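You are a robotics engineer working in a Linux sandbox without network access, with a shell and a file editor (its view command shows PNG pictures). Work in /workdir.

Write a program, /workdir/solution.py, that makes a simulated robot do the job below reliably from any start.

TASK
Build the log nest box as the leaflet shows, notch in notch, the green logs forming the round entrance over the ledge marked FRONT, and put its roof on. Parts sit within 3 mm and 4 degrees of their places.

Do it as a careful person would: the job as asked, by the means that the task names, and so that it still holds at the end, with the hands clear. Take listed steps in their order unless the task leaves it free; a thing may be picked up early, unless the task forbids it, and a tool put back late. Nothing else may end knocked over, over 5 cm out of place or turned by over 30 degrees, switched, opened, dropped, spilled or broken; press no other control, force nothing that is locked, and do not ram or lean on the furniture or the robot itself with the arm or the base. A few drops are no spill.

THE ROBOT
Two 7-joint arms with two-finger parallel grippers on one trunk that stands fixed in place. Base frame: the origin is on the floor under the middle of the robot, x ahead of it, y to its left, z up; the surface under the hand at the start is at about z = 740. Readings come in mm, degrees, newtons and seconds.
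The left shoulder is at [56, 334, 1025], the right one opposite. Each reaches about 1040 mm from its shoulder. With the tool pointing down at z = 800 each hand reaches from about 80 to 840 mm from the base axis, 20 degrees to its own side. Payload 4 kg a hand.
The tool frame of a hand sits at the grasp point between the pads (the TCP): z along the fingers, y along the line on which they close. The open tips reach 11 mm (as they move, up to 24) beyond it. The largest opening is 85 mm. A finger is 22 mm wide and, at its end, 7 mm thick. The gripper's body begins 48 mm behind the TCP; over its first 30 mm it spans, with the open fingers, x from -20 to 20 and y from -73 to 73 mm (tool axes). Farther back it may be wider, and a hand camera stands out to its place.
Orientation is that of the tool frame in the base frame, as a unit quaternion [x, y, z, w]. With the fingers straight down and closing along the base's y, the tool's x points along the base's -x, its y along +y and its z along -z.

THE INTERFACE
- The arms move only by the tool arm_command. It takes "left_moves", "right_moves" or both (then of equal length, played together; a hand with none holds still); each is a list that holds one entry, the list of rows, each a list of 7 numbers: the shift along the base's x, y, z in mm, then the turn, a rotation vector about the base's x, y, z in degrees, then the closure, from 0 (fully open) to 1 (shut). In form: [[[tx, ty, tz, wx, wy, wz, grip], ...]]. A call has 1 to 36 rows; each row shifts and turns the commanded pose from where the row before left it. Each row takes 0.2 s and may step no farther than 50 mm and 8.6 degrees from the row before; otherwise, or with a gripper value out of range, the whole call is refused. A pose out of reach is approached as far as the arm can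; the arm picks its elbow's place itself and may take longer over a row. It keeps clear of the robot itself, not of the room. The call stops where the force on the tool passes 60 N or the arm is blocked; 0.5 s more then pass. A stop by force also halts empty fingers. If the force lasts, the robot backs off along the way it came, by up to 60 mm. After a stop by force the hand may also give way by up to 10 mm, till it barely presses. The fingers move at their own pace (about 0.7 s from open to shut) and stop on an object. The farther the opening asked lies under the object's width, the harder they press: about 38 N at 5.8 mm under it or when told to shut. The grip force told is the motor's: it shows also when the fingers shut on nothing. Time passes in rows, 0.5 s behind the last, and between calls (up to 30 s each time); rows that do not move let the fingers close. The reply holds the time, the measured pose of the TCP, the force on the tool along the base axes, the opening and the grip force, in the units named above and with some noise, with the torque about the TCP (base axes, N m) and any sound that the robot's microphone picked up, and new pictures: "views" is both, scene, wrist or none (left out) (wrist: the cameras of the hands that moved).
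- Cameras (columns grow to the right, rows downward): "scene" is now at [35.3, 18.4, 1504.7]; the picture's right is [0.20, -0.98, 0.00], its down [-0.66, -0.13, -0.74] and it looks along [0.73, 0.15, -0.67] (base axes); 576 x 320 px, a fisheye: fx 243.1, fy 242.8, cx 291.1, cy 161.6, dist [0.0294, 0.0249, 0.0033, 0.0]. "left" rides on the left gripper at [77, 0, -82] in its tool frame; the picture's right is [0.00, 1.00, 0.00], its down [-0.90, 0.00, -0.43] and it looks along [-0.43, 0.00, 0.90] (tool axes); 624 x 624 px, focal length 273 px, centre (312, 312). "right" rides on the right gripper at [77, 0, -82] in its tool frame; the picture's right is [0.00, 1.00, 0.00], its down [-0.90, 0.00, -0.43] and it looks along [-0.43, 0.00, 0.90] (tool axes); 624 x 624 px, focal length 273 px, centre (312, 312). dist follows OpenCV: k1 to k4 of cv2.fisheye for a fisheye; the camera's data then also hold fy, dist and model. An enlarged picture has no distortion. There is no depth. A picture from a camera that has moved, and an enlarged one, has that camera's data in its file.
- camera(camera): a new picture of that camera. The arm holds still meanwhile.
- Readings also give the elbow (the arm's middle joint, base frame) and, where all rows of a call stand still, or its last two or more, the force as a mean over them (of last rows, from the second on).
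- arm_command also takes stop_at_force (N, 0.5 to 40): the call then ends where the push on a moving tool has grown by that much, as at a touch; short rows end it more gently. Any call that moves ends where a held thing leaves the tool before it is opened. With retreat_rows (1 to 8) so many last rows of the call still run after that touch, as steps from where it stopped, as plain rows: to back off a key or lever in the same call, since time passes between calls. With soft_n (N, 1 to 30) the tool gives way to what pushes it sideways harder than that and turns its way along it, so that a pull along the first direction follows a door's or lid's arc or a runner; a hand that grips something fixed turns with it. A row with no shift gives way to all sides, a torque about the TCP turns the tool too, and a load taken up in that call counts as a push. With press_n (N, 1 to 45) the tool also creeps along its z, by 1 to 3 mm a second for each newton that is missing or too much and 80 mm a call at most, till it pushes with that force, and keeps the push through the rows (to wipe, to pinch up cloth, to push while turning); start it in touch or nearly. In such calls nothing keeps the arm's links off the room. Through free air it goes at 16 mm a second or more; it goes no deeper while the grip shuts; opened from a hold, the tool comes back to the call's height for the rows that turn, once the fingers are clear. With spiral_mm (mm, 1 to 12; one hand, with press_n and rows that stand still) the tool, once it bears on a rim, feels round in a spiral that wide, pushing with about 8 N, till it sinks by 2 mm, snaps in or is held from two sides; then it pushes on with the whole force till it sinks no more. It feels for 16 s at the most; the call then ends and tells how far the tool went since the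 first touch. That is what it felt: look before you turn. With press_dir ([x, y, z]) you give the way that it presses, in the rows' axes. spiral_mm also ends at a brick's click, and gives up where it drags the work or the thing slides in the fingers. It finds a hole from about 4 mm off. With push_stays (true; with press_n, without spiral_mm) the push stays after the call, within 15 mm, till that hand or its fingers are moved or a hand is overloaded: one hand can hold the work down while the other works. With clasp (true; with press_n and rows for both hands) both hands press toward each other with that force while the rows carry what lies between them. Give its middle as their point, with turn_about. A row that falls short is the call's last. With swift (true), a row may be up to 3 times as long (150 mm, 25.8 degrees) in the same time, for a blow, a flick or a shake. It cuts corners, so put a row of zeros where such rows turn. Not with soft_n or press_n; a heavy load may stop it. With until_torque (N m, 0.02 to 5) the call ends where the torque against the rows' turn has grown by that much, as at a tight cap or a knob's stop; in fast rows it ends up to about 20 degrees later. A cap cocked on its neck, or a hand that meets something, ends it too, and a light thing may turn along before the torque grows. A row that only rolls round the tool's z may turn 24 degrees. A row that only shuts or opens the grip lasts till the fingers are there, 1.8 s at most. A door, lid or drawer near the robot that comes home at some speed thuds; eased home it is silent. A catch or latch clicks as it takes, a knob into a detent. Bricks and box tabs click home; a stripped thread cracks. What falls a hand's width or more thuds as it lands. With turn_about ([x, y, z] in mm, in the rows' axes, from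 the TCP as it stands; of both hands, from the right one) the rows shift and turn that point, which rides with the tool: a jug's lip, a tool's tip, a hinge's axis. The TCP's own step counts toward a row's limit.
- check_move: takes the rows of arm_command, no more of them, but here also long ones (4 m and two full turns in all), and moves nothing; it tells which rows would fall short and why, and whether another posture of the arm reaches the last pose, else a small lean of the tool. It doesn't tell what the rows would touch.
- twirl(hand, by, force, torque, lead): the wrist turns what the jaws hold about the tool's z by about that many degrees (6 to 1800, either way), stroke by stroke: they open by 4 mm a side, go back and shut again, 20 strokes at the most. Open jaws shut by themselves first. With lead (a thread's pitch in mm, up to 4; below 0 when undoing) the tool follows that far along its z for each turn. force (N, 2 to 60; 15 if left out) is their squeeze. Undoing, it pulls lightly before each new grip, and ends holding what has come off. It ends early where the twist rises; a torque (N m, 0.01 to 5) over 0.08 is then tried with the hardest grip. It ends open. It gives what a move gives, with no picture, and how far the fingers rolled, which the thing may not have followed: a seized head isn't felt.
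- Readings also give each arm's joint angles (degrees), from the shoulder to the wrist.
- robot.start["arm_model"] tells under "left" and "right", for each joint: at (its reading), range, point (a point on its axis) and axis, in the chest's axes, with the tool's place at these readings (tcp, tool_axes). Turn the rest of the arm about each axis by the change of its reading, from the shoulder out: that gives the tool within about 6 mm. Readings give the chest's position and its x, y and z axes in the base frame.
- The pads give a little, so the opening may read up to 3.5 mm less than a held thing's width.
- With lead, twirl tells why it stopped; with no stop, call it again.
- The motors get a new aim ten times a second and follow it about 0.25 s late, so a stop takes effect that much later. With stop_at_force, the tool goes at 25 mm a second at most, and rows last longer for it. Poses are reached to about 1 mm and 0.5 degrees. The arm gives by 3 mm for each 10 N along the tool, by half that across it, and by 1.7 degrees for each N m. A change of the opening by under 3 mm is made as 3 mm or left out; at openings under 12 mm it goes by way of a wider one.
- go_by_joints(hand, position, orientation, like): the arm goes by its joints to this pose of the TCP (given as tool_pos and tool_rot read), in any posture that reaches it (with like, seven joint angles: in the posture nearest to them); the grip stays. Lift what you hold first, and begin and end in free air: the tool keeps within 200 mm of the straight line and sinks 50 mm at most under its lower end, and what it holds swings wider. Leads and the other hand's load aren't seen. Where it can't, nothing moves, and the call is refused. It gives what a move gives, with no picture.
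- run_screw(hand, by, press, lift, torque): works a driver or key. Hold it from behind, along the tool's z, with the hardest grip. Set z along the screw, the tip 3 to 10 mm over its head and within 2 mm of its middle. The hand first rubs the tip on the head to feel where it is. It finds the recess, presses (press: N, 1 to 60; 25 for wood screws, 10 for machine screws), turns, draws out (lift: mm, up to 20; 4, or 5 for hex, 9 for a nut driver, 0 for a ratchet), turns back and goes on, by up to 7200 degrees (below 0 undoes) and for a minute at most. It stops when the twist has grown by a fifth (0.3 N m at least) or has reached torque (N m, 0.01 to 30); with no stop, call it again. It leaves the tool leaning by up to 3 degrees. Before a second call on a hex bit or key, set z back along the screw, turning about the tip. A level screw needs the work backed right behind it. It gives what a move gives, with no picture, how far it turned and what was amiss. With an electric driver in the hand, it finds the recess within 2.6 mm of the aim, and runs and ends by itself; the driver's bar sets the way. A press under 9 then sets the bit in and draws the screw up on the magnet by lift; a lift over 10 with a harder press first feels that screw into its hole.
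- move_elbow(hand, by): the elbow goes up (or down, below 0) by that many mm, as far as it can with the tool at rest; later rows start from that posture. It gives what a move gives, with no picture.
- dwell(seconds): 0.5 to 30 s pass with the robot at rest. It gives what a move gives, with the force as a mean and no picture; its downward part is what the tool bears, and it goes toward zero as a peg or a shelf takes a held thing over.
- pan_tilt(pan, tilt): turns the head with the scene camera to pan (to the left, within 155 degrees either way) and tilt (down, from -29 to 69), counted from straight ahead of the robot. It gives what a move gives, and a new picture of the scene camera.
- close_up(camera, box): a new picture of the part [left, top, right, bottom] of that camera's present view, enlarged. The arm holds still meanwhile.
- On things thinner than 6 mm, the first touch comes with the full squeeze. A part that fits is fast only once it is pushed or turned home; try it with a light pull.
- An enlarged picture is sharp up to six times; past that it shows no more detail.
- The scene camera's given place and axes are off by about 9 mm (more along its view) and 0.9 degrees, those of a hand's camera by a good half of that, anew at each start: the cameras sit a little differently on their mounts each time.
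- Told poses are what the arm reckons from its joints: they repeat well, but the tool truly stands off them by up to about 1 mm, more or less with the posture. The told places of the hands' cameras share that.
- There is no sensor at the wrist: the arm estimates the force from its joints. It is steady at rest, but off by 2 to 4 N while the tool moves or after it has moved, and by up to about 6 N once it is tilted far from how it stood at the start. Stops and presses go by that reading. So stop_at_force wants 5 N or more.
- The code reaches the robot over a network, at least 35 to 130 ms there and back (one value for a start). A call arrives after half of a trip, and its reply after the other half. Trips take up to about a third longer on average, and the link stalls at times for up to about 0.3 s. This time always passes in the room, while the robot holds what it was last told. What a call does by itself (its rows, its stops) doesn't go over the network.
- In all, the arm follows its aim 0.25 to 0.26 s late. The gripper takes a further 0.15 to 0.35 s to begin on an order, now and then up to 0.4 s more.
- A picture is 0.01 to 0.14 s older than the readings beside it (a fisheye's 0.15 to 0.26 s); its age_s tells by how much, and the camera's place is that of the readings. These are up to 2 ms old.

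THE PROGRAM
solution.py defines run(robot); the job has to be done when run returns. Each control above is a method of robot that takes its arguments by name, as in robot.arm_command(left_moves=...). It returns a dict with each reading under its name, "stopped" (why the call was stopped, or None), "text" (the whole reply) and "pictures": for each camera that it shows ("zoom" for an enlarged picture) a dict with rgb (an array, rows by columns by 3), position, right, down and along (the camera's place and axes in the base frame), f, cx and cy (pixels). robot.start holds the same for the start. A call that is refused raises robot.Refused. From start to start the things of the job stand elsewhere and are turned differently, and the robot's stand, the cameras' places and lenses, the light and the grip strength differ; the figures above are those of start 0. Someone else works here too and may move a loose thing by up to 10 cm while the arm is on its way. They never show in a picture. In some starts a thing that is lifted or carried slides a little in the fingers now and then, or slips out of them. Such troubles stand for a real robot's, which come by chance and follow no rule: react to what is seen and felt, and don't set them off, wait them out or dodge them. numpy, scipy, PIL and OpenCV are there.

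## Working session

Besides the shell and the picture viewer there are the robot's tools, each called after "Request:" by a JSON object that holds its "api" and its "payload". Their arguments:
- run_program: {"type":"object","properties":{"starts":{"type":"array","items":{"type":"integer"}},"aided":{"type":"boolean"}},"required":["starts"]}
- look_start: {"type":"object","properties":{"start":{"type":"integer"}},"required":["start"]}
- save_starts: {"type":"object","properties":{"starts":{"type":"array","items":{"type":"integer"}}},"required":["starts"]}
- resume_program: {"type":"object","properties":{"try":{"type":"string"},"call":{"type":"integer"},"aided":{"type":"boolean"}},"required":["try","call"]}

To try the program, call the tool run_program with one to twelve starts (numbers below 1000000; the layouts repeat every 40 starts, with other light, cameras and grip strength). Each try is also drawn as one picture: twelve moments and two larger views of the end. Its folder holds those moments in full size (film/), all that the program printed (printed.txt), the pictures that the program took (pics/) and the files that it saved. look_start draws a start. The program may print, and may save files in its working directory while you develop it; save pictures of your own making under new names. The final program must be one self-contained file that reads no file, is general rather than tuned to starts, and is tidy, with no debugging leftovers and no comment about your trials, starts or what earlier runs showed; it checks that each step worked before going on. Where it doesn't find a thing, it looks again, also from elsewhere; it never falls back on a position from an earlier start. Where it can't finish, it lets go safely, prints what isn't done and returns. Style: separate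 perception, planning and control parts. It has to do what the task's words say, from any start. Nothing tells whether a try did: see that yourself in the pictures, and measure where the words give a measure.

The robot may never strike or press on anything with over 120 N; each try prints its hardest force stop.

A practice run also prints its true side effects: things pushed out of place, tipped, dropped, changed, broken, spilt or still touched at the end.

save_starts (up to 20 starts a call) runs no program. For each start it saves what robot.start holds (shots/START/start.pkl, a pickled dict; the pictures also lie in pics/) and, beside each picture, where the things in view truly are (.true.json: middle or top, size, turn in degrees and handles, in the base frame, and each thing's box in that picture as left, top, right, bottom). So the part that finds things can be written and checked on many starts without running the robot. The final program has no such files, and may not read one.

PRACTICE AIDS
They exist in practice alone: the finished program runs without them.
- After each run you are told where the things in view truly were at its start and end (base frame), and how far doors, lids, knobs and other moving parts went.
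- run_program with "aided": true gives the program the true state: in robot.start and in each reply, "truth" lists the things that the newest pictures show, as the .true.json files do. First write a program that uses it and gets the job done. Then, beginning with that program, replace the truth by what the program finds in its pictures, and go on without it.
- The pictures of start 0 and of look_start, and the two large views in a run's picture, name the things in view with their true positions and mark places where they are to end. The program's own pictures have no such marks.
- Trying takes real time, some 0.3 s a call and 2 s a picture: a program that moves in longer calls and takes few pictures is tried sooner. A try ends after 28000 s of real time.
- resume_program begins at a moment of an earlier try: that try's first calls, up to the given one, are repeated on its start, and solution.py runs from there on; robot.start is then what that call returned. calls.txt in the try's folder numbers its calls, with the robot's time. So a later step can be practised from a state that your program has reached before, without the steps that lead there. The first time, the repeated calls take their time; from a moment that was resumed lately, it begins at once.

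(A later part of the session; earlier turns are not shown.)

```bash
cd /workdir; sed -n 301,600p src/3_perception.py
```

```text
        """Poses at which a resting part of this kind may be, the likeliest first."""
        pieces = [points - (0, 0, kind.shape.low[2]) for points in kind.bulk.surfaces(4.0)]
        top = np.concatenate(pieces)[:, 2].max()
        yaws = np.arange(-88, 92 if kind.two_way else 272, 4.0)
        scores = np.zeros((len(yaws), len(self.XS), len(self.YS)), np.float32)
        for height in [10, int(0.7 * top)] if top > 50 else [10]:
            filled, green = self.level(height)
            filled = filled * self.unexplained(known)
            own = filled * (green if kind.green else 1 - green)
            outlines = [points[points[:, 2] >= height] for points in pieces if points[:, 2].max() >= height]
            for score, yaw in zip(scores, yaws):
                inside, band = self.template(outlines, yaw)
                score += cv2.filter2D(own, -1, inside) - (cv2.filter2D(filled, -1, band) if height == 10 else 1)
        best, best_yaw = scores.max(axis=0), scores.argmax(axis=0)
        peaks = np.argwhere((best == cv2.dilate(best, np.ones((11, 11)))) & (best > 0.35))
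        peaks = sorted(peaks, key=lambda cell: -best[tuple(cell)])[:most]
        return [resting(kind, self.XS[i], self.YS[j], yaws[best_yaw[i, j]]) for i, j in peaks]


def sunk(part, known):
    """The share of a part's inside that would lie in the table or in known parts."""
    core = apply(part.pose, part.kind.core[::7])
    inside = [other.kind.shape.distance(apply(inverse(other.pose), core)) < -1.5 for other in known
              if distance(other.pose, part.pose) < 220]
    return np.any([core[:, 2] < TABLE_Z - 1.5, *inside], axis=0).mean()


def facing(views, pose, most=4):
    """The views that see a place best."""
    def slant(view):
        sight = pose[:3, 3] - view.camera[:3, 3]
        return np.linalg.norm(sight) ** 2 / -sight[2]

    return sorted((view for view in views if view.sees(pose[None, :3, 3])[0]), key=slant)[:most]


def still_needed(needed, parts):
    """The needed kinds that are left when each part has met one need, of its own kind if it can."""
    left = list(needed)
    for part in sorted(parts, key=lambda part: part.kind not in needed):
        if same := [kind for kind in left if kind.stock == part.kind.stock]:
            left.remove(part.kind if part.kind in same else same[0])
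    return left


def lying_ways(kinds):
    """All kinds that these parts can be, as they may lie."""
    return [kind for kind in KINDS if any(kind.stock == other.stock for other in kinds)]


def rate_guesses(table, guesses, known, top, habit=0.0):
    """(rating, part) for the parts that rest where the guesses are; one that is right at its guess gains habit."""
    def rate(kind, pose):
        views = facing(table.views, pose, 3)
        part = Part(kind, locate(views, kind, pose, known, ON_TABLE, (8, 5, 3)))
        rating = (support(views, kind, part.pose, known) or 0.0) - 10 * table.hollowness(part)
        return (rating + habit * (distance(pose, part.pose) < 3)) * table.plausible(part, known, top), part

    rated = []
    for part in guesses:
        if table.plausible(part, known, top):
            rated.append(rate(part.kind, part.pose))
            if rated[-1][0] < 0.6:
                starts = [part.pose @ frame((along, 0, 0)) for along in (-18, 18)]
                rated += [rate(part.kind, start) for start in starts if facing(table.views, start)]
    return rated


def choose(rated, least, needed):
    """The best of the rated parts that are needed and could all be there together; upright ones are likelier."""
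    chosen = []
    while True:
        left = still_needed(needed, chosen)
        rated = [(rating, part) for rating, part in rated if rating > least and part.kind in lying_ways(left)
                 and sunk(part, chosen) < 0.05]
        if not rated:
            return chosen
        chosen.append(max(rated, key=lambda pair: pair[0] + 0.1 * (pair[1].kind in left))[1])
        chosen[-1].rating = max(rated, key=lambda pair: pair[1] is chosen[-1])[0]  # dev


def find_parts(table, needed, known, top, least, former=()):
    """The needed parts that rest on the table top beside the known ones and are rated above least.

    The plain ones are found first, so that they don't blur the rest; former parts count as likely to be still there.
    """
    found = []
    for bar in (0.7, least):
        left, present = still_needed(needed, found), known + found
        guesses = [Part(kind, pose) for kind in lying_ways(left) for pose in table.candidates(kind, present)]
        rated = rate_guesses(table, former, present, top, habit=0.2) + rate_guesses(table, guesses, present, top)
        found += choose(rated, bar, left)
    return found


def find_clues(table, needed, known, top):
    """Places, well apart, at which something like a needed part is seen."""
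    clues = []
    for kind in lying_ways(needed):
        for pose in table.candidates(kind, known):
            if all(distance(pose, clue) > 100 for clue in clues) and table.plausible(Part(kind, pose), known, top):
                clues.append(pose)
    return clues


def texture(view):
    """A view's fine shading, evened out in contrast."""
    shade = cv2.GaussianBlur(np.log(view.rgb + np.float32(15)).mean(axis=2), (0, 0), 0.7)
    shade -= cv2.GaussianBlur(shade, (0, 0), 2.5)
    return shade / np.sqrt(cv2.GaussianBlur(shade ** 2, (0, 0), 2.5) + 0.006 ** 2)


def depth_map(view, mates):
    """For each pixel the depth at which its texture recurs in views from a little to the side; nan if unclear."""
    lens = np.array([[view.focal, 0, view.centre[0]], [0, view.focal, view.centre[1]], [0, 0, 1]])
    own, others = texture(view), [(texture(mate), inverse(mate.camera) @ view.camera) for mate in mates]
    nearnesses = np.linspace(1 / 450, 1 / 80, 110)
    costs = np.zeros((*own.shape, len(nearnesses)), np.uint8)
    for (other, relative), (layer, nearness) in itertools.product(others, enumerate(nearnesses)):
        warp = lens @ (relative[:3, :3] + np.outer(relative[:3, 3], (0, 0, nearness))) @ inverse(lens)
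        gap = own - cv2.warpPerspective(other, warp, own.shape[::-1], flags=cv2.INTER_LINEAR | cv2.WARP_INVERSE_MAP)
        costs[..., layer] += np.uint8(cv2.GaussianBlur(np.minimum(gap ** 2, 2), (0, 0), 2.2) * 127 / len(mates))
    best = costs.argmin(axis=2).clip(3, len(nearnesses) - 4)
    dip = best[..., None] + np.arange(-3, 4)
    before, least, after = np.moveaxis(np.float32(np.take_along_axis(costs, dip[..., 2:5], 2)), 2, 0)
    layers = best + ((before - after) / 2 / (before + after - 2 * least).clip(1)).clip(-1, 1)
    np.put_along_axis(costs, dip, 255, 2)
    layers = cv2.filterSpeckles(np.int16(16 * layers * (least < 0.65 * costs.min(axis=2))), 0, 60, 12)[0] / 16
    return np.where(layers > 0, 1 / np.interp(layers, range(len(nearnesses)), nearnesses), np.nan)


class Relief:
    """Points on the parts round a place, from groups of views that were taken side by side."""

    def __init__(self, groups, place, top):
        rows = []
        for view, *mates in groups:
            depth = depth_map(view, mates)
            down, right = np.nonzero(np.isfinite(depth) & (view.warmth > 0.35))
            rays = np.column_stack([(np.column_stack([right, down]) - view.centre) / view.focal, np.ones(len(down))])
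            seen = np.column_stack([apply(view.camera, rays * depth[down, right, None]), view.redness[down, right],
                                    np.broadcast_to(view.camera[:3, 3], rays.shape)])
            rows.append(thinned(seen, (3, 3, 3, np.inf, 1, 1, 1)))
        rows = np.concatenate(rows)
        self.rows = rows[(np.linalg.norm(rows[:, :2] - place[:2, 3], axis=1) < 240) & (rows[:, 2] > TABLE_Z + 3)
                         & (top.distance(rows[:, :3]) < 0)]

    def leave_out(self, part):
        """Forgets the points that lie on a known part."""
        solid = part.kind.shape if part.kind is ROOF else part.kind.bulk
        self.rows = self.rows[solid.distance(apply(inverse(part.pose), self.rows[:, :3])) > 4]

    def of_colour(self, kind, most):
        """A fair sample of the points that have a kind's colour, and how many points each stands for."""
        rows = self.rows[(self.rows[:, 3] < 0.17) == kind.green]
        step = len(rows) // most + 1
        return rows[::step], step

    @staticmethod
    def match(kind, poses, rows, spread):
        """For each pose and point, in the part's frame: the point, its nearest facet, and how well they agree."""
        tree, normals = kind.shape.facets
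        points, eyes = apply(inverse(poses), rows[:, :3]), apply(inverse(poses), rows[:, 4:])
        gaps, nearest = tree.query(points, distance_upper_bound=3 * spread)
        nearest %= tree.n
        in_sight = ((eyes - points) * normals[nearest]).sum(axis=-1) > 0
        return points, tree.data[nearest], normals[nearest], np.exp(-0.5 * (gaps / spread) ** 2) * in_sight

    def area(self, part):
        """How many of the points a part would account for."""
        rows, step = self.of_colour(part.kind, 2000)
        return step * self.match(part.kind, part.pose, rows, 2.5)[3].sum()

    def candidates(self, kind, count=400):
        """Poses at which a part would account for many of the points: random ones, drawn onto the points."""
        rows, _ = self.of_colour(kind, 400)
        if len(rows) < 100:
            return []
        chance = np.random.default_rng(len(self.rows))
        near = np.linalg.norm(rows[:, :3] - chance.choice(rows[:, :3], count)[:, None], axis=2) < 70
        poses = twist(np.hstack([near @ rows[:, :3] / near.sum(axis=1, keepdims=True),
                                 Rotation.random(count, chance).as_rotvec(degrees=True)]))
        poses = poses @ frame(-kind.core.mean(axis=0))
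        for spread in np.geomspace(16, 2.5, 16):
            points, facets, normals, weights = self.match(kind, poses, rows, spread)
            system, pull = np.diag([1, 1, 1, 100, 100, 100.0]), 0
            for way, share in [(normals, 1.0)] + [(np.broadcast_to(unit, points.shape), 0.1) for unit in np.eye(3)]:
                slopes = np.concatenate([way, np.cross(points, way)], axis=2)
                weighted = np.swapaxes(slopes * share * weights[..., None], 1, 2)
                system = system + weighted @ slopes
                pull = pull + weighted @ ((points - facets) * way).sum(axis=2, keepdims=True)
            poses = poses @ twist(np.linalg.solve(system, pull)[..., 0] * np.repeat([1, np.degrees(1)], 3))
            poses = poses[np.argsort(-weights.sum(axis=1))[:int(0.88 * len(poses))]]
        return poses


def rate_strays(relief, table, kind, known):
    """(rating, part) for the ways in which a part of this kind may lie, on the table or not."""
    def merit(part):
        return relief.area(part) * (1 - 4 * table.hollowness(part) - 4 * sunk(part, known))

    def alike(a, b):
        gaps = apply(stances(kind, a.pose), kind.core[::20]) - apply(b.pose, kind.core[::20])
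        return np.abs(gaps).max(axis=(1, 2)).min() < 5

    guesses, rated = [], []
    for part in sorted((Part(kind, pose) for pose in relief.candidates(kind)), key=merit, reverse=True):
        if len(guesses) < 6 and not any(alike(part, other) for other in guesses):
            guesses.append(part)
    for guess in guesses:
        part = Part(kind, locate(table.views, kind, guess.pose, known, ASTRAY, (6, 4, 3), against_table=False))
        edges = support(table.views, kind, part.pose, known) or 0.0
        rated.append((merit(part) * edges * (edges > 0.4), part.righted()))
        rated[-1][1].rating = edges + round(merit(part))  # dev
    return rated


def find_strays(relief, table, needed, known):
    """The needed parts among the points of a relief, however they lie."""
    found = []
    for part in known:
        relief.leave_out(part)
    while left := still_needed(needed, found):
        kinds = {kind.stock: kind for kind in lying_ways(left)[::-1]}.values()
        rated = [pair for kind in kinds for pair in rate_strays(relief, table, kind, known + found)]
        rating, part = max(rated, key=lambda pair: pair[0], default=(0, None))
        if rating < 200:
            break
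        if part.lies_at(part.at_rest()):
            part.pose = locate(table.views, part.kind, part.at_rest(), known + found, ON_TABLE, (4, 3))
        found.append(part)
        relief.leave_out(part)
    return found


def find_base(views):
    """The base's pose, its FRONT ledge told from its other sides by the sills; None if it isn't seen."""
    middle = frame(((BASE.shape.low[0] + BASE.shape.high[0]) / 2, 0, 0))
    rated = []
    for pose, turn in itertools.product(TableMap(views).candidates(BASE, most=2), (0, 90, 180, 270)):
        start = pose @ middle @ frame(yaw=turn) @ inverse(middle)
        for view in facing(views, start, 2):
            found = locate([view], BASE, start, [], (15, 15, 8, 1, 1, 4), (16, 10, 5, 3))
            rated.append((support([view], BASE, found, []) or 0.0, found))
    rating, pose = max(rated, key=lambda pair: pair[0], default=(0.0, None))
    return frame((*pose[:2, 3], TABLE_Z), heading(pose)) if rating > 0.62 else None


def calibrate(views, base):
    """A hand camera's mount error and the base's pose, from views of the base; None if too few bear them out."""
    def base_pose(x):
        return frame(base[:3, 3] + x[6:9], heading(base) + x[9])

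    def place(x):
        return [inverse(view.told @ twist(x[:6])) @ base_pose(x) for view in clear]

    def misfit(x):
        gaps = [apply(pose, corners) - apply(clear[view], corners) for pose, view in zip(place(x), clear)]
        return np.concatenate([np.ravel(gaps), 2 * x / prior])

    corners, prior = BASE.shape.points[::40], np.array([6, 6, 6, 0.7, 0.7, 0.7, 15, 15, 2, 3])
    x, clear = np.zeros(10), {}
    for _ in range(2):
        for view in (view.calibrate(x[:6]) for view in views if view not in clear):
            pose = locate([view], BASE, base_pose(x), [], (15, 15, 10, 1, 1, 2), (20, 14, 9, 5, 3))
            if (support([view], BASE, pose, []) or 0.0) > 0.6:
                clear[view] = inverse(view.camera) @ pose
        x = least_squares(misfit, x, loss="soft_l1").x
    if len(clear) < 5:
        return None
    x = fit([(view, BASE.shape, []) for view in clear], place, x, prior, (5, 3, 3))
    return x[:6], base_pose(x)
```

```bash
cd /workdir; cat src/4_planning.py
```

```text
# ======================================================================================
# Planning
# ======================================================================================

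PITCHES = (0, 10, 20, 30, 38, 45, 52, 60)
LEANS = (0, -3, 3, -6, 6)   # of a part about its length as it is set in, to gain reach
BERTH = 14.0                # the room that travelling keeps
BEHIND = 140.0              # the hands cross the table no farther behind the box's axis than this
AWKWARD_COST = 8.0          # of a hold at a part's end or by its top
RELAY_COST = 14.0           # of setting a part down on the way and taking it anew
ROOM_ROUND_PART = Solid([box((-85, 85), (-45, 45), (-35, 35))]).surfaces(8.0)[0]


def tool_at(position, yaw=0.0, pitch=0.0):
    """The tool pointing down, its camera toward yaw and its fingers swung that way by pitch."""
    return frame(position, yaw, pitch, 180)


def tool_for_camera(position, yaw, pitch):
    """The tool's pose that puts its camera at a position."""
    return tool_at(position, yaw, pitch) @ frame((-77, 0, 82))


class Reach:
    """How comfortably an arm gets its tool to poses, with the elbow up."""

    def __init__(self, start, hand):
        model = start["arm_model"][hand]
        shoulder, elbow, wrist = np.array(model["point"])[[1, 3, 5]]
        self.shoulder = np.array(model["point"][0]) * (1, 1, 0) + (0, 0, shoulder[2]) + start["chest position"]
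        self.upper, self.fore = np.linalg.norm(elbow - shoulder), np.linalg.norm(wrist - elbow)
        self.hand = np.linalg.norm(model["tcp"] - wrist)
        self.side = np.sign(self.shoulder[1])
        self.roll_sign = -np.sign(np.dot(model["axis"][6], np.array(model["tool_axes"])[2]))

    def wrist(self, tool):
        return tool[..., :3, 3] - self.hand * tool[..., :3, 2]

    def azimuth(self, tool):
        out = self.wrist(tool) - self.shoulder
        return np.degrees(np.arctan2(out[..., 1], out[..., 0]))

    def posture(self, tool):
        """The reach to spare, the wrist's downward bend and the hand's roll."""
        out = self.wrist(tool) - self.shoulder
        span, level = np.linalg.norm(out, axis=-1), np.linalg.norm(out[..., :2], axis=-1)
        corner = np.arccos(np.clip((self.fore ** 2 + span ** 2 - self.upper ** 2) / (2 * self.fore * span), -1, 1))
        dip = np.arctan2(tool[..., 2, 2], (tool[..., :2, 2] * out[..., :2]).sum(axis=-1) / level)
        roll = wrap(np.degrees(np.arctan2(tool[..., 1, 0], tool[..., 0, 0])) - self.azimuth(tool))
        return self.upper + self.fore - span, np.degrees(np.arctan2(out[..., 2], level) - corner - dip), roll

    def strain(self, tool):
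        """0 for an easy pose, more near full stretch or a straight wrist, infinite out of reach."""
        spare, bend, roll = self.posture(tool)
        strain = ((45 - spare).clip(0) / 14) ** 2 + ((28 - bend).clip(0) / 8) ** 2 + (roll / 150) ** 2
        return np.where((9 < spare) & (spare < 405) & (10 < bend) & (bend < 112) & (abs(roll) < 135), strain, np.inf)

    def eased(self, tool):
        """The pose, drawn in where it is too far and pitched less where the wrist would be straight."""
        for _ in range(30):
            spare, bend, _ = self.posture(tool)
            if spare < 8:
                inward = (self.shoulder - self.wrist(tool)) * (1, 1, 0)
                tool = frame(4 * inward / np.linalg.norm(inward)) @ tool
            elif (bend < 10 or spare > 405) and tool[2, 0] > 0:
                tool = tool @ frame(pitch=3)
            else:
                break
        return tool

    def angles(self, tool):
        """The tool's yaw, counted on as the wrist's range allows, and its pitch and roll."""
        yaw, pitch, roll = Rotation.from_matrix(tool[:3, :3]).as_euler("ZYX", degrees=True)
        return np.array([self.azimuth(tool) + wrap(yaw - self.azimuth(tool)), -pitch, roll % 360])


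class Skyline:
    """How high the table and some parts rise, mm by mm, with the parts grown by a margin."""

    def __init__(self, parts, margin):
        pieces = [apply(part.pose, piece) for part in parts for piece in part.kind.bulk.pieces]
        corners = np.concatenate(pieces)[:, :2]
        self.origin = np.floor(corners.min(axis=0) - margin - 3)
        self.heights = np.full(np.int32(corners.max(axis=0) + margin + 4 - self.origin), TABLE_Z + margin)
        for piece in pieces:
            low = np.int32(piece[:, :2].min(axis=0) - margin - self.origin)
            high = np.int32(piece[:, :2].max(axis=0) + margin + 2 - self.origin)
            window = slice(low[0], high[0]), slice(low[1], high[1])
            cells = np.moveaxis(np.mgrid[window], 0, -1) + self.origin
            outline, faces = ConvexHull(piece[:, :2]).equations, ConvexHull(piece).equations
            faces = faces[faces[:, 2] > 0.02]
            top = ((margin - faces[:, 3] - cells @ faces[:, :2].T) / faces[:, 2]).min(axis=-1)
            inside = (cells @ outline[:, :2].T + outline[:, 2]).max(axis=-1) <= margin
            self.heights[window] = np.maximum(self.heights[window], top.clip(max=piece[:, 2].max() + margin) * inside)

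    def headroom(self, poses, points):
        """How far the points could sink from each pose; below 0, how far they have to rise."""
        if poses.ndim > 2:
            return np.array([self.headroom(pose, points) for pose in poses])
        return self.clearances(poses, points).min()

    def clearances(self, pose, points):
        """How high above the skyline a pose puts each point."""
        points = apply(pose, points)
        cells = np.rint(points[:, :2] - self.origin).astype(int).clip(0, np.array(self.heights.shape) - 1)
        return points[:, 2] - self.heights[cells[:, 0], cells[:, 1]]


def covered(part, others):
    """Whether a part reaches under another, so that it can't be lifted."""
    near = [other for other in others if distance(other.pose, part.pose) < 220]
    return bool(near) and Skyline(near, -3.0).headroom(part.pose, part.kind.skin) < -20


def hovering(tool, points, skyline):
    """The pose straight above the given one at which the points just clear the skyline."""
    return raised(tool, max(-skyline.headroom(tool, points), 0))


def route(reach, start, goal, points, skyline, back_limit, floor=TABLE_Z):
    """Poses from start to goal along which the points clear the skyline and the floor."""
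    def line(a, b):
        ends = [np.concatenate([tool[:3, 3], reach.angles(tool)]) for tool in (a, b)]
        span = np.abs(ends[1] - ends[0])
        count = int(max(np.linalg.norm(span[:2]) / 12, span[3:].max() / 4)) + 2
        return [frame(point[:3], *point[3:]) for point in np.linspace(*ends, count)]

    def in_front(tool):
        return frame((min(back_limit - apply(tool, points)[:, 0].max(), 0), 0, 0)) @ tool

    crossing = line(start, goal)
    if len(crossing) > 4:
        crossing = [in_front(tool) for tool in line(in_front(start), in_front(goal))]
    poses = np.array(line(start, crossing[0]) + crossing + line(crossing[-1], goal))
    for _ in range(2):
        lowest = apply(poses, points)[..., 2].min(axis=1)
        heights = poses[:, 2, 3] + np.maximum(-skyline.headroom(poses, points), floor - lowest).clip(0)
        heights = np.minimum(np.maximum.accumulate(heights), np.maximum.accumulate(heights[::-1])[::-1])
        gone = np.cumsum(np.linalg.norm(np.diff(poses[:, :2, 3], axis=0, prepend=poses[:1, :2, 3]), axis=1))
        poses[:, 2, 3] = (heights - 0.8 * np.abs(gone - gone[:, None])).max(axis=1)
        poses = np.array([reach.eased(tool) for tool in poses])
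    return [*poses, goal]


def viewing_poses(reach, point, height, back_limit, count=5):
    """Tool poses at a height that see a point from ways as unlike each other as the arm can take."""
    poses = []
    for yaw, pitch in itertools.product(range(-160, 161, 20), (0, 15, 30, 45)):
        pose = tool_for_camera(point, yaw, pitch)
        sight = pose[:3, :3] @ (-0.23, 0, 0.97)
        pose = frame(sight * (height - pose[2, 3]) / sight[2]) @ pose
        if reach.strain(pose) < 2.5 and max(apply(pose, HAND_FITTINGS[0])[:, 0]) < back_limit:
            poses.append(pose)
    chosen = sorted(poses, key=lambda pose: abs(heading(pose)))[:1]
    while len(chosen) < min(count, len(poses)):
        chosen.append(max(poses, key=lambda pose: min(np.linalg.norm(step_between(pose, other)[3:])
                                                      for other in chosen)))
    return sorted(chosen, key=heading)


def stereo_poses(reach, pose):
    """A pose and two beside it, for telling depth."""
    inward = np.sign(reach.shoulder - reach.wrist(pose))
    return [pose, frame((0, 28 * inward[1], 0)) @ pose, frame((-28, 0, 0)) @ pose]


def survey_poses(reach, round_=0):
    """Tool poses that look over an arm's side of the table; each round looks from other places."""
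    shift, yaw = ((0, 0), (-45, -25), (55, 25))[round_ % 3]
    places = ((580, 460), (750, 400), (750, 190), (580, 260), (580, 50))
    return [tool_for_camera((x - abs(shift), reach.side * (y + shift), TABLE_Z + 360), reach.side * yaw, 15)
            for x, y in places]


@functools.cache
def holds(kind):
    """The tool's poses on a part, in the part's frame, and how awkward each is."""
    plain = [(offset, kind.tip_z, pitch, (offset / 30) ** 2) for offset in kind.offsets for pitch in PITCHES]
    awkward = [(*place, pitch, AWKWARD_COST) for place in kind.awkward for pitch in PITCHES[:6:2]]
    to_tcp = frame((0, 0, 10 - finger_reach(kind.width)))
    poses, costs = [], []
    for yaw, (offset, tip_z, pitch, cost) in itertools.product((0,) if kind.two_way else (0, 180), plain + awkward):
        z = tip_z + 10 * np.cos(np.radians(pitch)) + 11 * np.sin(np.radians(pitch))
        poses.append(frame(yaw=yaw) @ tool_at((offset, 0, z), 0, pitch) @ to_tcp)
        costs.append(((pitch - 15) / 28) ** 2 + cost)
    return np.array(poses), np.array(costs)


def cheapest(costs):
    return np.unravel_index(costs.argmin(), costs.shape)


def resembling(tools, tool):
    return (np.linalg.norm(tools[..., :3, 3] - tool[:3, 3], axis=-1) < 8) & (tools[..., :3, 2] @ tool[:3, 2] > 0.98)


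class Access:
    """What it costs each hand, with each hold, to take a part from a pose or to leave it there."""

    def __init__(self, reaches, kind, pose, skylines, leans=(0,)):
        self.tools = stances(kind, pose, leans)[:, None] @ holds(kind)[0]
        above = raised(self.tools, kind.drop_in + BERTH + 2)
        strain = np.array([np.maximum(reach.strain(self.tools), reach.strain(above)) for reach in reaches])
        self.openings = np.zeros(self.tools.shape[:2])
        for opening in kind.openings:
            untried = np.isfinite(strain).any(axis=0) & (self.openings == 0)
            clear = [skyline.headroom(self.tools[untried], hand_skin(opening)) >= 0 for skyline in skylines]
            self.openings[untried] = opening * np.all(clear, axis=0)
        tightness = np.where(self.openings > 0, ((kind.openings[0] - self.openings) / 5) ** 2, np.inf)
        self.by_stance = strain + tightness + (np.resize(leans, (len(self.tools), 1)) / 2.2) ** 2
        self.costs = self.by_stance.min(axis=1) + holds(kind)[1] / 2

    def rule_out(self, tools):
        """Bars the holds that would bring the tool to these poses."""
        for tool in tools:
            self.costs[:, resembling(self.tools, tool).any(axis=0)] = np.inf

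    def grip(self, hand, hold):
        """The tool's pose and the opening that suit a hand and a hold best."""
        stance = self.by_stance[hand, :, hold].argmin()
        return self.tools[stance, hold], self.openings[stance, hold]


class Handover:
    """What it costs each hand, with each hold, to pass a part to the other, which takes it a quarter turn round.

    The part lies along x at the meeting place, and each hand slants to its own side.
    """

    def __init__(self, reaches, kind, turns, places):
        def strain(reach, tools):
            slanted = (reach.side * tools[:, 1, 2] < -0.3) & (tools[:, 2, 2] < -0.3) & (tools[:, 0, 0] > 0)
            return np.where(slanted, reach.strain(tools), np.inf)

        def stations(tools):
            return apply(tools, [(0, 0, 14), (0, 0, -70)])[..., 0]

        gives = holds(kind)[0]
        self.costs, self.ways = np.full((2, len(gives)), np.inf), {}
        for (turned, relative), giver, place, yaw, roll in itertools.product(turns, (0, 1), places, (0, 180), (-45, 45)):
            meeting = frame(place, yaw, 0, roll)
            for stance in stances(turned, relative):
                takes, awkwardness = stance @ holds(turned)[0], holds(turned)[1]
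                apart = stations(gives)[:, None] - stations(takes)
                clear = (apart * np.sign(apart[..., :1]) >= (38, 60)).all(axis=-1)
                giving = strain(reaches[giver], meeting @ gives) + holds(kind)[1] / 2
                taking = strain(reaches[1 - giver], meeting @ takes) + awkwardness / 2
                costs = np.where(clear, giving[:, None] + taking, np.inf) + (place[2] - TABLE_Z) / 25 + abs(place[1]) / 150
                for hold in np.flatnonzero(costs.min(axis=1) < self.costs[giver]):
                    self.costs[giver, hold] = costs[hold].min()
                    self.ways[giver, hold] = meeting, Part(turned, meeting @ stance), costs[hold].argmin()


@dataclass
class Transfer:
    """One pick and place: of a part, by a hand, to a slot, to the other hand or else to a spot on the table."""
    part: Part
    hand: str
    hold: np.ndarray                    # the tool's pose in the part's frame
    opening: float
    goal: np.ndarray                    # the part's pose at the end
    slot: Slot | None = None
    onward: "Transfer | None" = None    # the other hand's share


@dataclass
class Push:
    """A shove with the shut fingertips that gets a part out of a tight place."""
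    part: Part
    hand: str
    start: np.ndarray                   # the tool's poses
    end: np.ndarray
    goal: np.ndarray                    # the part's likely pose at the end


def contacts(part):
    """Points on a part's ends and sides, each with the level direction of a push there."""
    ends, sides, _ = zip(part.kind.shape.low, part.kind.shape.high)
    places = [((x, 0, 0), (-np.sign(x), 0, 0)) for x in ends]
    places += [((x, y, 0), (0, -np.sign(y), 0)) for x in (-74, -35, 0, 35, 74) for y in sides]
    for point, inward in places:
        way = part.pose[:3, :3] @ inward * (1, 1, 0)
        if np.linalg.norm(way) > 0.5:
            yield apply(part.pose, point), way / np.linalg.norm(way)


def pushed(pose, point, way, length):
    """Where a bar slides when a point of it is pushed some length along a way."""
    lever, gyration = np.cross(point - pose[:3, 3], way)[2], 48.0
    share = length / (gyration ** 2 + lever ** 2)
    return shifted(pose, (*way * share * gyration ** 2, 0, 0, np.degrees(share * lever)))


def pushing_tools(tip, way):
    """Tool poses, leaning every way, that have the shut fingertips at about a point."""
    leans = [(0, 0)] + list(itertools.product(range(0, 360, 30), (20, 35, 50)))
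    ahead = np.degrees(np.arctan2(way[1], way[0]))
    return np.array([frame(tip + (0, 0, rise), ahead + side, lean) @ tool_at((0, 0, finger_reach(0)), spin - side)
                     for (side, lean), spin, rise in itertools.product(leans, range(0, 360, 45), (-4, 3))])


class Planner:
    """Chooses which part goes where next, and how."""

    def __init__(self, reaches, base, top):
        self.hands, self.reaches = list(reaches), list(reaches.values())
        self.base, self.top, self.slots = base, top, leaflet()
        self.back = base.pose[0, 3] + BEHIND + 45       # parts are kept this side of the leaflet
        self.finished = [base] + [Part(slot.kind, base.pose @ slot.pose) for slot in self.slots]
        self.after_step = {slot.step: Skyline(self.finished[:index + 2], 5.0)
                           for index, slot in enumerate(self.slots[:-1])}
        self.after_step[self.slots[-1].step] = self.after_step[self.slots[-2].step]
        self.placing = {}
        for count, slot in enumerate(self.slots, 2):
            access = Access(self.reaches, slot.kind, base.pose @ slot.pose, [Skyline(self.finished[:count], 1.0)], LEANS)
            access.costs[:, holds(slot.kind)[1] >= AWKWARD_COST] = np.inf
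            self.placing[slot] = access
        self.loose, self.built, self.picking = [], [], {}
        self.fruitless = []     # tool poses at which a grip or a push came to nothing

    def next_step(self, loose, built):
        """The next transfer or push: strays are laid on the table, fallen parts stood up, and then slots filled."""
        self.loose, self.built = loose, built
        present = Skyline(built + loose, 1.0)
        self.picking = {part: Access(self.reaches, part.kind, part.pose, [present]) for part in loose}
        for part, access in self.picking.items():
            access.rule_out(self.fruitless)
            if covered(part, built + self.others(part)):
                access.costs += np.inf
        for part in sorted(filter(Part.astray, loose), key=lambda part: -part.pose[2, 3]):
            if step := self.relay(part, 0) or self.freeing(part):
                return step
        slots = self.slots[len(built) - 1:]
        needed, there = Counter(slot.kind for slot in slots), Counter(part.kind for part in loose)
        for part in loose:
            if there[part.kind] > needed[part.kind] and not part.astray():
                turns = [turn for turn in part.kind.turns if (needed - there)[turn[0]]] or part.kind.turns
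                if step := self.turning(part, turns) or self.freeing(part):
                    return step
        return self.building(slots)

    def transfer(self, part, hand, hold, tool, **ending):
        """The transfer that takes a loose part and brings the tool to a pose."""
        taking, opening = self.picking[part].grip(hand, hold)
        on_part = inverse(part.pose) @ taking
        return Transfer(part, self.hands[hand], on_part, opening, tool @ inverse(on_part), **ending)

    def placement(self, part, placing, slot=None):
        costs = self.picking[part].costs + placing.costs
        if np.isinf(costs).all():
            return None
        return self.transfer(part, *cheapest(costs), placing.grip(*cheapest(costs))[0], slot=slot)

    def building(self, slots):
        """A transfer toward filling the first slot, unless a part has to be got out of the growing box's way."""
        @functools.cache
        def later(part, step):
            if step > 2 and distance(part.pose, self.base.pose) > 340:
                return later(part, 2)
            return Access(self.reaches, part.kind, part.pose, [self.after_step[step]])

        costs = np.full((len(self.loose), len(slots)), 1e4)
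        for (i, part), (j, slot) in itertools.product(enumerate(self.loose), enumerate(slots)):
            if part.kind is slot.kind and not part.astray():
                picks, places = (later(part, slot.step) if j else self.picking[part]).costs, self.placing[slot].costs
                relayed = RELAY_COST + places.min() + min(picks.min(), RELAY_COST if j else 1e3)
                crowding = np.exp(-distance(part.pose, self.base.pose) / 300)
                costs[i, j] = min((picks + places).min(), relayed, 1e3) + 0.1 * j * crowding
        pairs = {slots[j]: self.loose[i] for i, j in zip(*linear_sum_assignment(costs)) if costs[i, j] < 1e4}
        for slot, part in pairs.items():
            if slot is not slots[0] and later(part, slots[0].step).costs.min() >= AWKWARD_COST:
                if rescue := self.relay(part, self.placing[slot].costs):
                    return rescue
        if slots[0] not in pairs:
            return None
        part, placing = pairs[slots[0]], self.placing[slots[0]]
        picks = self.picking[part].costs
        if (picks + placing.costs).min() >= RELAY_COST + picks.min() + placing.costs.min():
            if relay := self.relay(part, placing.costs):
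                return relay
        return self.placement(part, placing, slots[0]) or self.freeing(part)

    def turning(self, part, turns):
        """A transfer toward giving a part a quarter turn about its length, from hand to hand."""
        handover = Handover(self.reaches, part.kind, turns, self.meeting_places(part))
        costs = self.picking[part].costs + handover.costs
        if np.isinf(costs).all():
            return self.relay(part, handover.costs)
        giver, hold = cheapest(costs)
        meeting, turned, taking = handover.ways[giver, hold]
        arriving = np.full((2, len(holds(turned.kind)[0])), np.inf)
        arriving[1 - giver, taking] = 0
        spot = self.best_spot(turned, arriving, 0, part)
        if spot is None:
            return None
        on_part = holds(turned.kind)[0][taking]
        onward = Transfer(turned, self.hands[1 - giver], on_part, min(turned.kind.width + 26, 85),
                          spot.grip(1 - giver, taking)[0] @ inverse(on_part))
        return self.transfer(part, giver, hold, meeting @ holds(part.kind)[0][hold], onward=onward)

    def meeting_places(self, part):
        """Points at which two slanted hands could meet, each as low as the other parts allow."""
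        tools = [frame(roll=-45 * reach.side) @ tool_at((x, 0, 20), 0, pitch)
                 for reach in self.reaches for x, pitch in ((-40, 38), (0, 15), (50, 0))]
        room = np.concatenate([apply(tool, hand_skin(50)) for tool in tools] + [ROOM_ROUND_PART])
        places = np.array([frame((self.base.pose[0, 3] + x, y, TABLE_Z))
                           for x in (-120, -70, -20, 30) for y in range(-360, 361, 45)])
        heights = -Skyline(self.built + self.others(part), 1.5 * BERTH).headroom(places, room)
        return places[:, :3, 3] + np.outer(heights, (0, 0, 1))

    def freeing(self, part):
        """A step toward getting the fingers at a part: a neighbour is taken away, or else the part is pushed."""
        def gap(other):
            return other.kind.bulk.distance(apply(inverse(other.pose) @ part.pose, part.kind.skin)).min()

        if np.isinf(self.picking[part].costs).all():
            for other in sorted(self.others(part), key=gap):
                if gap(other) < other.kind.elbow_room and (relay := self.relay(other, 0)):
                    return relay
        return self.pushing(part)

    def pushing(self, part):
        """The push that leaves a part easiest to take, without driving it into the box or out of bounds."""
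        def hindrance(pose):
            crowding = np.exp(-nearby.query(apply(pose, skin)[:, :2])[0] / 25).mean()
            grip = Access(self.reaches, part.kind, pose, [roomy]).costs.min()
            return crowding + 2 * max(jam(filled, pose), 0) + min(grip / 40, 0.6)

        def jam(skyline, pose):
            return (skyline.clearances(pose, skin) < -2).mean() - (skyline.clearances(part.pose, skin) < -2).mean()

        def trespass(pose):
            return max(self.beyond_bounds(part.kind, pose) + 20, 0)

        around, skin = self.built + self.others(part), part.kind.skin
        nearby = KDTree(np.concatenate([apply(other.pose, other.kind.skin)[:, :2] for other in around]))
        fixed, own = Skyline(self.built, -2.0), Skyline([part], 2.0)
        filled, kept_off, roomy = (Skyline(around, margin) for margin in (-2.0, 2.0, 4.0))
        height = part.pose[2, 3] - part.at_rest()[2, 3]
        options = []
        for point, way in contacts(part):
            tools = pushing_tools(point - 18 * way, way)
            usable = [own.headroom(tools, hand_skin(0)) >= 0, tools[:, 0, 3] < self.back]
            usable += [~resembling(tools, tool) for tool in self.fruitless]
            tools, strain = tools[np.all(usable, axis=0)], 0.0
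            for travel in range(0, 121, 10):
                moved, pose = frame(way * travel) @ tools, pushed(part.pose, point, way, max(travel - 10, 0))
                fallen = frame(way * height * travel / 120) @ pose
                strain = np.maximum(strain, [reach.strain(moved) for reach in self.reaches])
                clear = np.isfinite(strain).any(axis=0)
                clear[clear] = kept_off.headroom(moved[clear], hand_skin(0)) >= 0
                tools, moved, strain = tools[clear], moved[clear], strain[:, clear]
                if (not clear.any() or jam(fixed, pose) > 0.01 or abs(step_between(part.pose, pose)[5]) > 40
                        or trespass(fallen) > trespass(part.pose) + 10):
                    break
                if travel > 20:
                    effort = strain / 60 + np.arccos(-tools[:, 2, 2]) / 20 + (tools[:, 2, 3] - point[2]) / 1000
                    hand, index = cheapest(effort)
                    cost = hindrance(pose) + trespass(fallen) / 100 + travel * (1 + height / 20) / 1500 + effort.min()
                    options.append((cost, Push(part, self.hands[hand], tools[index], moved[index], pose)))
        return min(options, key=lambda pair: pair[0], default=(0, None))[1]

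    def beyond_bounds(self, kind, poses):
        """How far a part at each pose would stand over the table's edge or too far behind the box."""
        corners = apply(poses, kind.bulk.pieces[0])
        return np.maximum(self.top.distance(corners), corners[..., 0] - self.back).max(axis=-1)

    def others(self, part):
        return [other for other in self.loose if other is not part]

    def relay(self, part, onward):
        """A transfer to a free spot from which the part can go on at the onward costs, if there is one."""
        spot = self.best_spot(part, self.picking[part].costs, onward, part)
        return spot and self.placement(part, spot)

    def best_spot(self, part, arriving, onward, leaving):
        """The access to the free spot that is cheapest to come to and to go on from, once a loose part has left."""
        def cost(access):
            return (arriving + access.costs).min() + (access.costs + onward).min()

        def rough_cost(spot):
            return cost(Access(self.reaches, part.kind, spot, [])) + distance(spot, part.pose) / 300

        if np.isinf(arriving).all():
            return None
        others = self.others(leaving)
        skylines = [Skyline(self.finished[:-1] + others, 3.0)]
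        spots = sorted(self.free_spots(part.kind, others), key=rough_cost)[:40]
        best = min((Access(self.reaches, part.kind, spot, skylines) for spot in spots), key=cost, default=None)
        return best if best and np.isfinite(cost(best)) else None

    def free_spots(self, kind, others):
        """Poses on the table at which a part would have room all round, even beside the finished box."""
        skyline = Skyline(self.finished + others, kind.elbow_room)
        grid = itertools.product(np.arange(-240, BEHIND, 30), np.arange(-570, 571, 30),
                                 range(-90, 90 if kind.two_way else 270, 30))
        spots = np.array([resting(kind, *apply(self.base.pose, (x, y, 0))[:2], yaw) for x, y, yaw in grid])
        spots = spots[self.beyond_bounds(kind, spots) < -40]
        return list(spots[skyline.headroom(spots, kind.skin) > -kind.elbow_room - 0.5])
```

```bash
cd /workdir; cat src/5_control.py
```

```text
# ======================================================================================
# Control
# ======================================================================================

class Stopped(Exception):
    """A move ended before its goal."""


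class Dropped(Stopped):
    """The held part left the fingers."""


class Arm:
    """One arm: it keeps the commanded pose and turns goals into smooth rows."""

    def __init__(self, robot, hand):
        self.robot, self.hand = robot, hand
        self.reach = Reach(robot.start, hand)
        self.mount_error, self.tint = np.zeros(6), np.zeros(2)
        self.correction = np.eye(4)     # from this arm's reckoning to the one that both arms share
        self.off_centre = []            # how far to the side of the TCP the camera has seen the gripped parts
        self.read(robot.start)
        self.commanded = self.pose
        self.closure = 1 - min(self.opening, 85.0) / 85

    def read(self, reply):
        self.told = frame(reply[f"{self.hand}_tool_pos"])
        self.told[:3, :3] = Rotation.from_quat(reply[f"{self.hand}_tool_rot"]).as_matrix()
        self.opening = reply[f"{self.hand}_gripper_width"]
        self.joints = reply[f"{self.hand}_joint angles"]
        self.force = np.array(reply[f"{self.hand}_ft_force"])

    @property
    def pose(self):
        return self.correction @ self.told

    def view_of(self, reply):
        view = View(reply["pictures"][self.hand], self.told, self.opening)
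        return view.balance(self.tint).calibrate(self.mount_error).reframe(self.correction)

    def rows_to(self, goals, speed):
        """Rows that ease along straight lines through the goals, at speed mm a row."""
        poses = np.array([self.commanded, *goals])
        points = np.array([[*pose[:3, 3], *self.reach.angles(pose)] for pose in poses])
        rolled = self.reach.azimuth(self.commanded) + self.reach.roll_sign * self.joints[6]
        points[0, 3] = rolled + wrap(points[0, 3] - rolled)
        steps, wrist_steps = np.diff(points, axis=0), np.diff(self.reach.wrist(poses), axis=0)
        lengths = np.max([np.linalg.norm(steps[:, :3], axis=1) / speed, np.linalg.norm(wrist_steps, axis=1) / 42,
                          np.abs(steps[:, 3:]).sum(axis=1) / 7.5], axis=0)
        times = np.cumsum([0, *(lengths + 1e-6)])
        ticks = np.linspace(0, times[-1], int(times[-1]) + 2)
        ticks = np.convolve(np.pad(ticks, 2, mode="edge"), (0.25, 0.5, 0.25), "valid")
        path = [frame(p[:3], *p[3:]) for p in np.transpose([np.interp(ticks, times, c) for c in points.T])]
        return [[*map(float, step_between(a, b)), self.closure] for a, b in zip(path, path[1:])]

    def send(self, rows, look=False, **options):
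        options.update({f"{self.hand}_moves": [rows], "views": "wrist" if look else "none"})
        try:
            reply = self.robot.arm_command(**options)
        except self.robot.Refused as refusal:
            self.commanded = self.pose
            raise Stopped(str(refusal)) from refusal
        self.read(reply)
        if reply["stopped"]:
            self.commanded = self.pose
            raise (Dropped if "left the tool" in reply["stopped"] else Stopped)(reply["stopped"])
        return self.view_of(reply) if look else None

    def move(self, *goals, opening=None, speed=36.0, look=False, **options):
        """Goes through the goals at speed mm a row; with look, it gives the view from the last."""
        if opening is not None:
            self.closure = 1 - opening / 85
        rows = self.rows_to(goals, speed)
        for first in range(0, len(rows), 36):
            view = self.send(rows[first:first + 36], look and first + 36 >= len(rows), **options)
        self.commanded = goals[-1]
        if "stop_at_force" not in options:
            drift = step_between(self.commanded, self.pose)
            self.commanded = shifted(self.commanded, drift * (0.6 if np.abs(drift).max() < 3 else 1))
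        return view

    def feel_to(self, *goals, force=10.0):
        """Goes slowly through the goals, or to a touch; tells whether it touched."""
        try:
            self.move(*goals, speed=4.5, stop_at_force=force)
        except Dropped:
            raise
        except Stopped:
            return True
        return False

    def bear_down(self):
        """Presses down with a light push; gives the view from there."""
        view = self.send([[0.0] * 6 + [self.closure]] * 8, True, press_n=14.0, press_dir=[0, 0, -1])
        self.commanded = self.pose
        return view

    def rise(self, by, **options):
        return self.move(self.reach.eased(raised(self.commanded, by)), speed=14, **options)

    def back_off(self, by):
        """Draws the hand back along its fingers."""
        self.move(self.reach.eased(self.commanded @ frame((0, 0, -by))), speed=20)

    def grip(self, opening, look=False):
        self.closure = 1 - opening / 85
        return self.send([[0.0] * 6 + [self.closure]], look)


class Grasp:
    """A part in a hand; it follows how the part slides in the fingers."""

    SAG = 12.0      # how far the part may hang lower than is known, on the way

    def __init__(self, arm, kind, hold, view, refuge):
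        self.arm, self.kind = arm, kind
        self.hold = hold @ frame((0, -np.median(arm.off_centre or 0), 0))
        self.refuge = refuge        # where the part can be set down if something goes wrong
        self.first_hold, self.first_view = self.hold, view
        self.firm = True

    def load(self):
        """Points of the space that the part may take up, in the tool frame."""
        down = self.arm.commanded[:3, :3].T @ (0, 0, -self.SAG)
        skin = apply(inverse(self.hold), self.kind.skin)
        return np.concatenate([skin, skin + down])

    def holding(self):
        return self.arm.closure == 1 and self.arm.opening > 8

    def check(self, view):
        """Finds how the part now sits in the fingers."""
        if not self.holding():
            raise Dropped("the fingers are empty")
        moved = slide(self.first_view, view, self.kind, self.first_view.tool @ inverse(self.first_hold))
        self.firm = moved is not None and moved[2, 3] > -11
        if moved is not None:
            self.hold = inverse(moved) @ self.first_hold

    def height_over(self, goal):
        return self.arm.pose[2, 3] - (goal @ self.hold)[2, 3]

    def let_down(self, goal):
        """Lowers the part onto a pose by feel; gives how high above the pose it comes to bear."""
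        arm, tool = self.arm, goal @ self.hold
        touched = arm.feel_to(raised(tool, arm.commanded[2, 3] - tool[2, 3]), raised(tool, -1.5))
        trace("  set", touched, deviation(goal, arm.pose @ inverse(self.hold)), arm.force)  # dev
        if touched or self.height_over(goal) > 1.5:
            self.check(arm.bear_down())
            trace("  borne", deviation(goal, arm.pose @ inverse(self.hold)), arm.force)  # dev
        return self.height_over(goal)

    def seat(self, goal):
        """Lets the part into its notches, trying a little to each side if it bears on a rim."""
        for along, across in ((0, 0), (0, 1.5), (0, -1.5), (2.5, 0), (-2.5, 0), (4.5, 0), (-4.5, 0)):
            height = self.let_down(goal @ frame((along, across, 0)))
            if height < 2.5:
                return True
            self.arm.rise(20)
            if height > self.kind.drop_in + 6 or not self.firm:
                break
        return False
```

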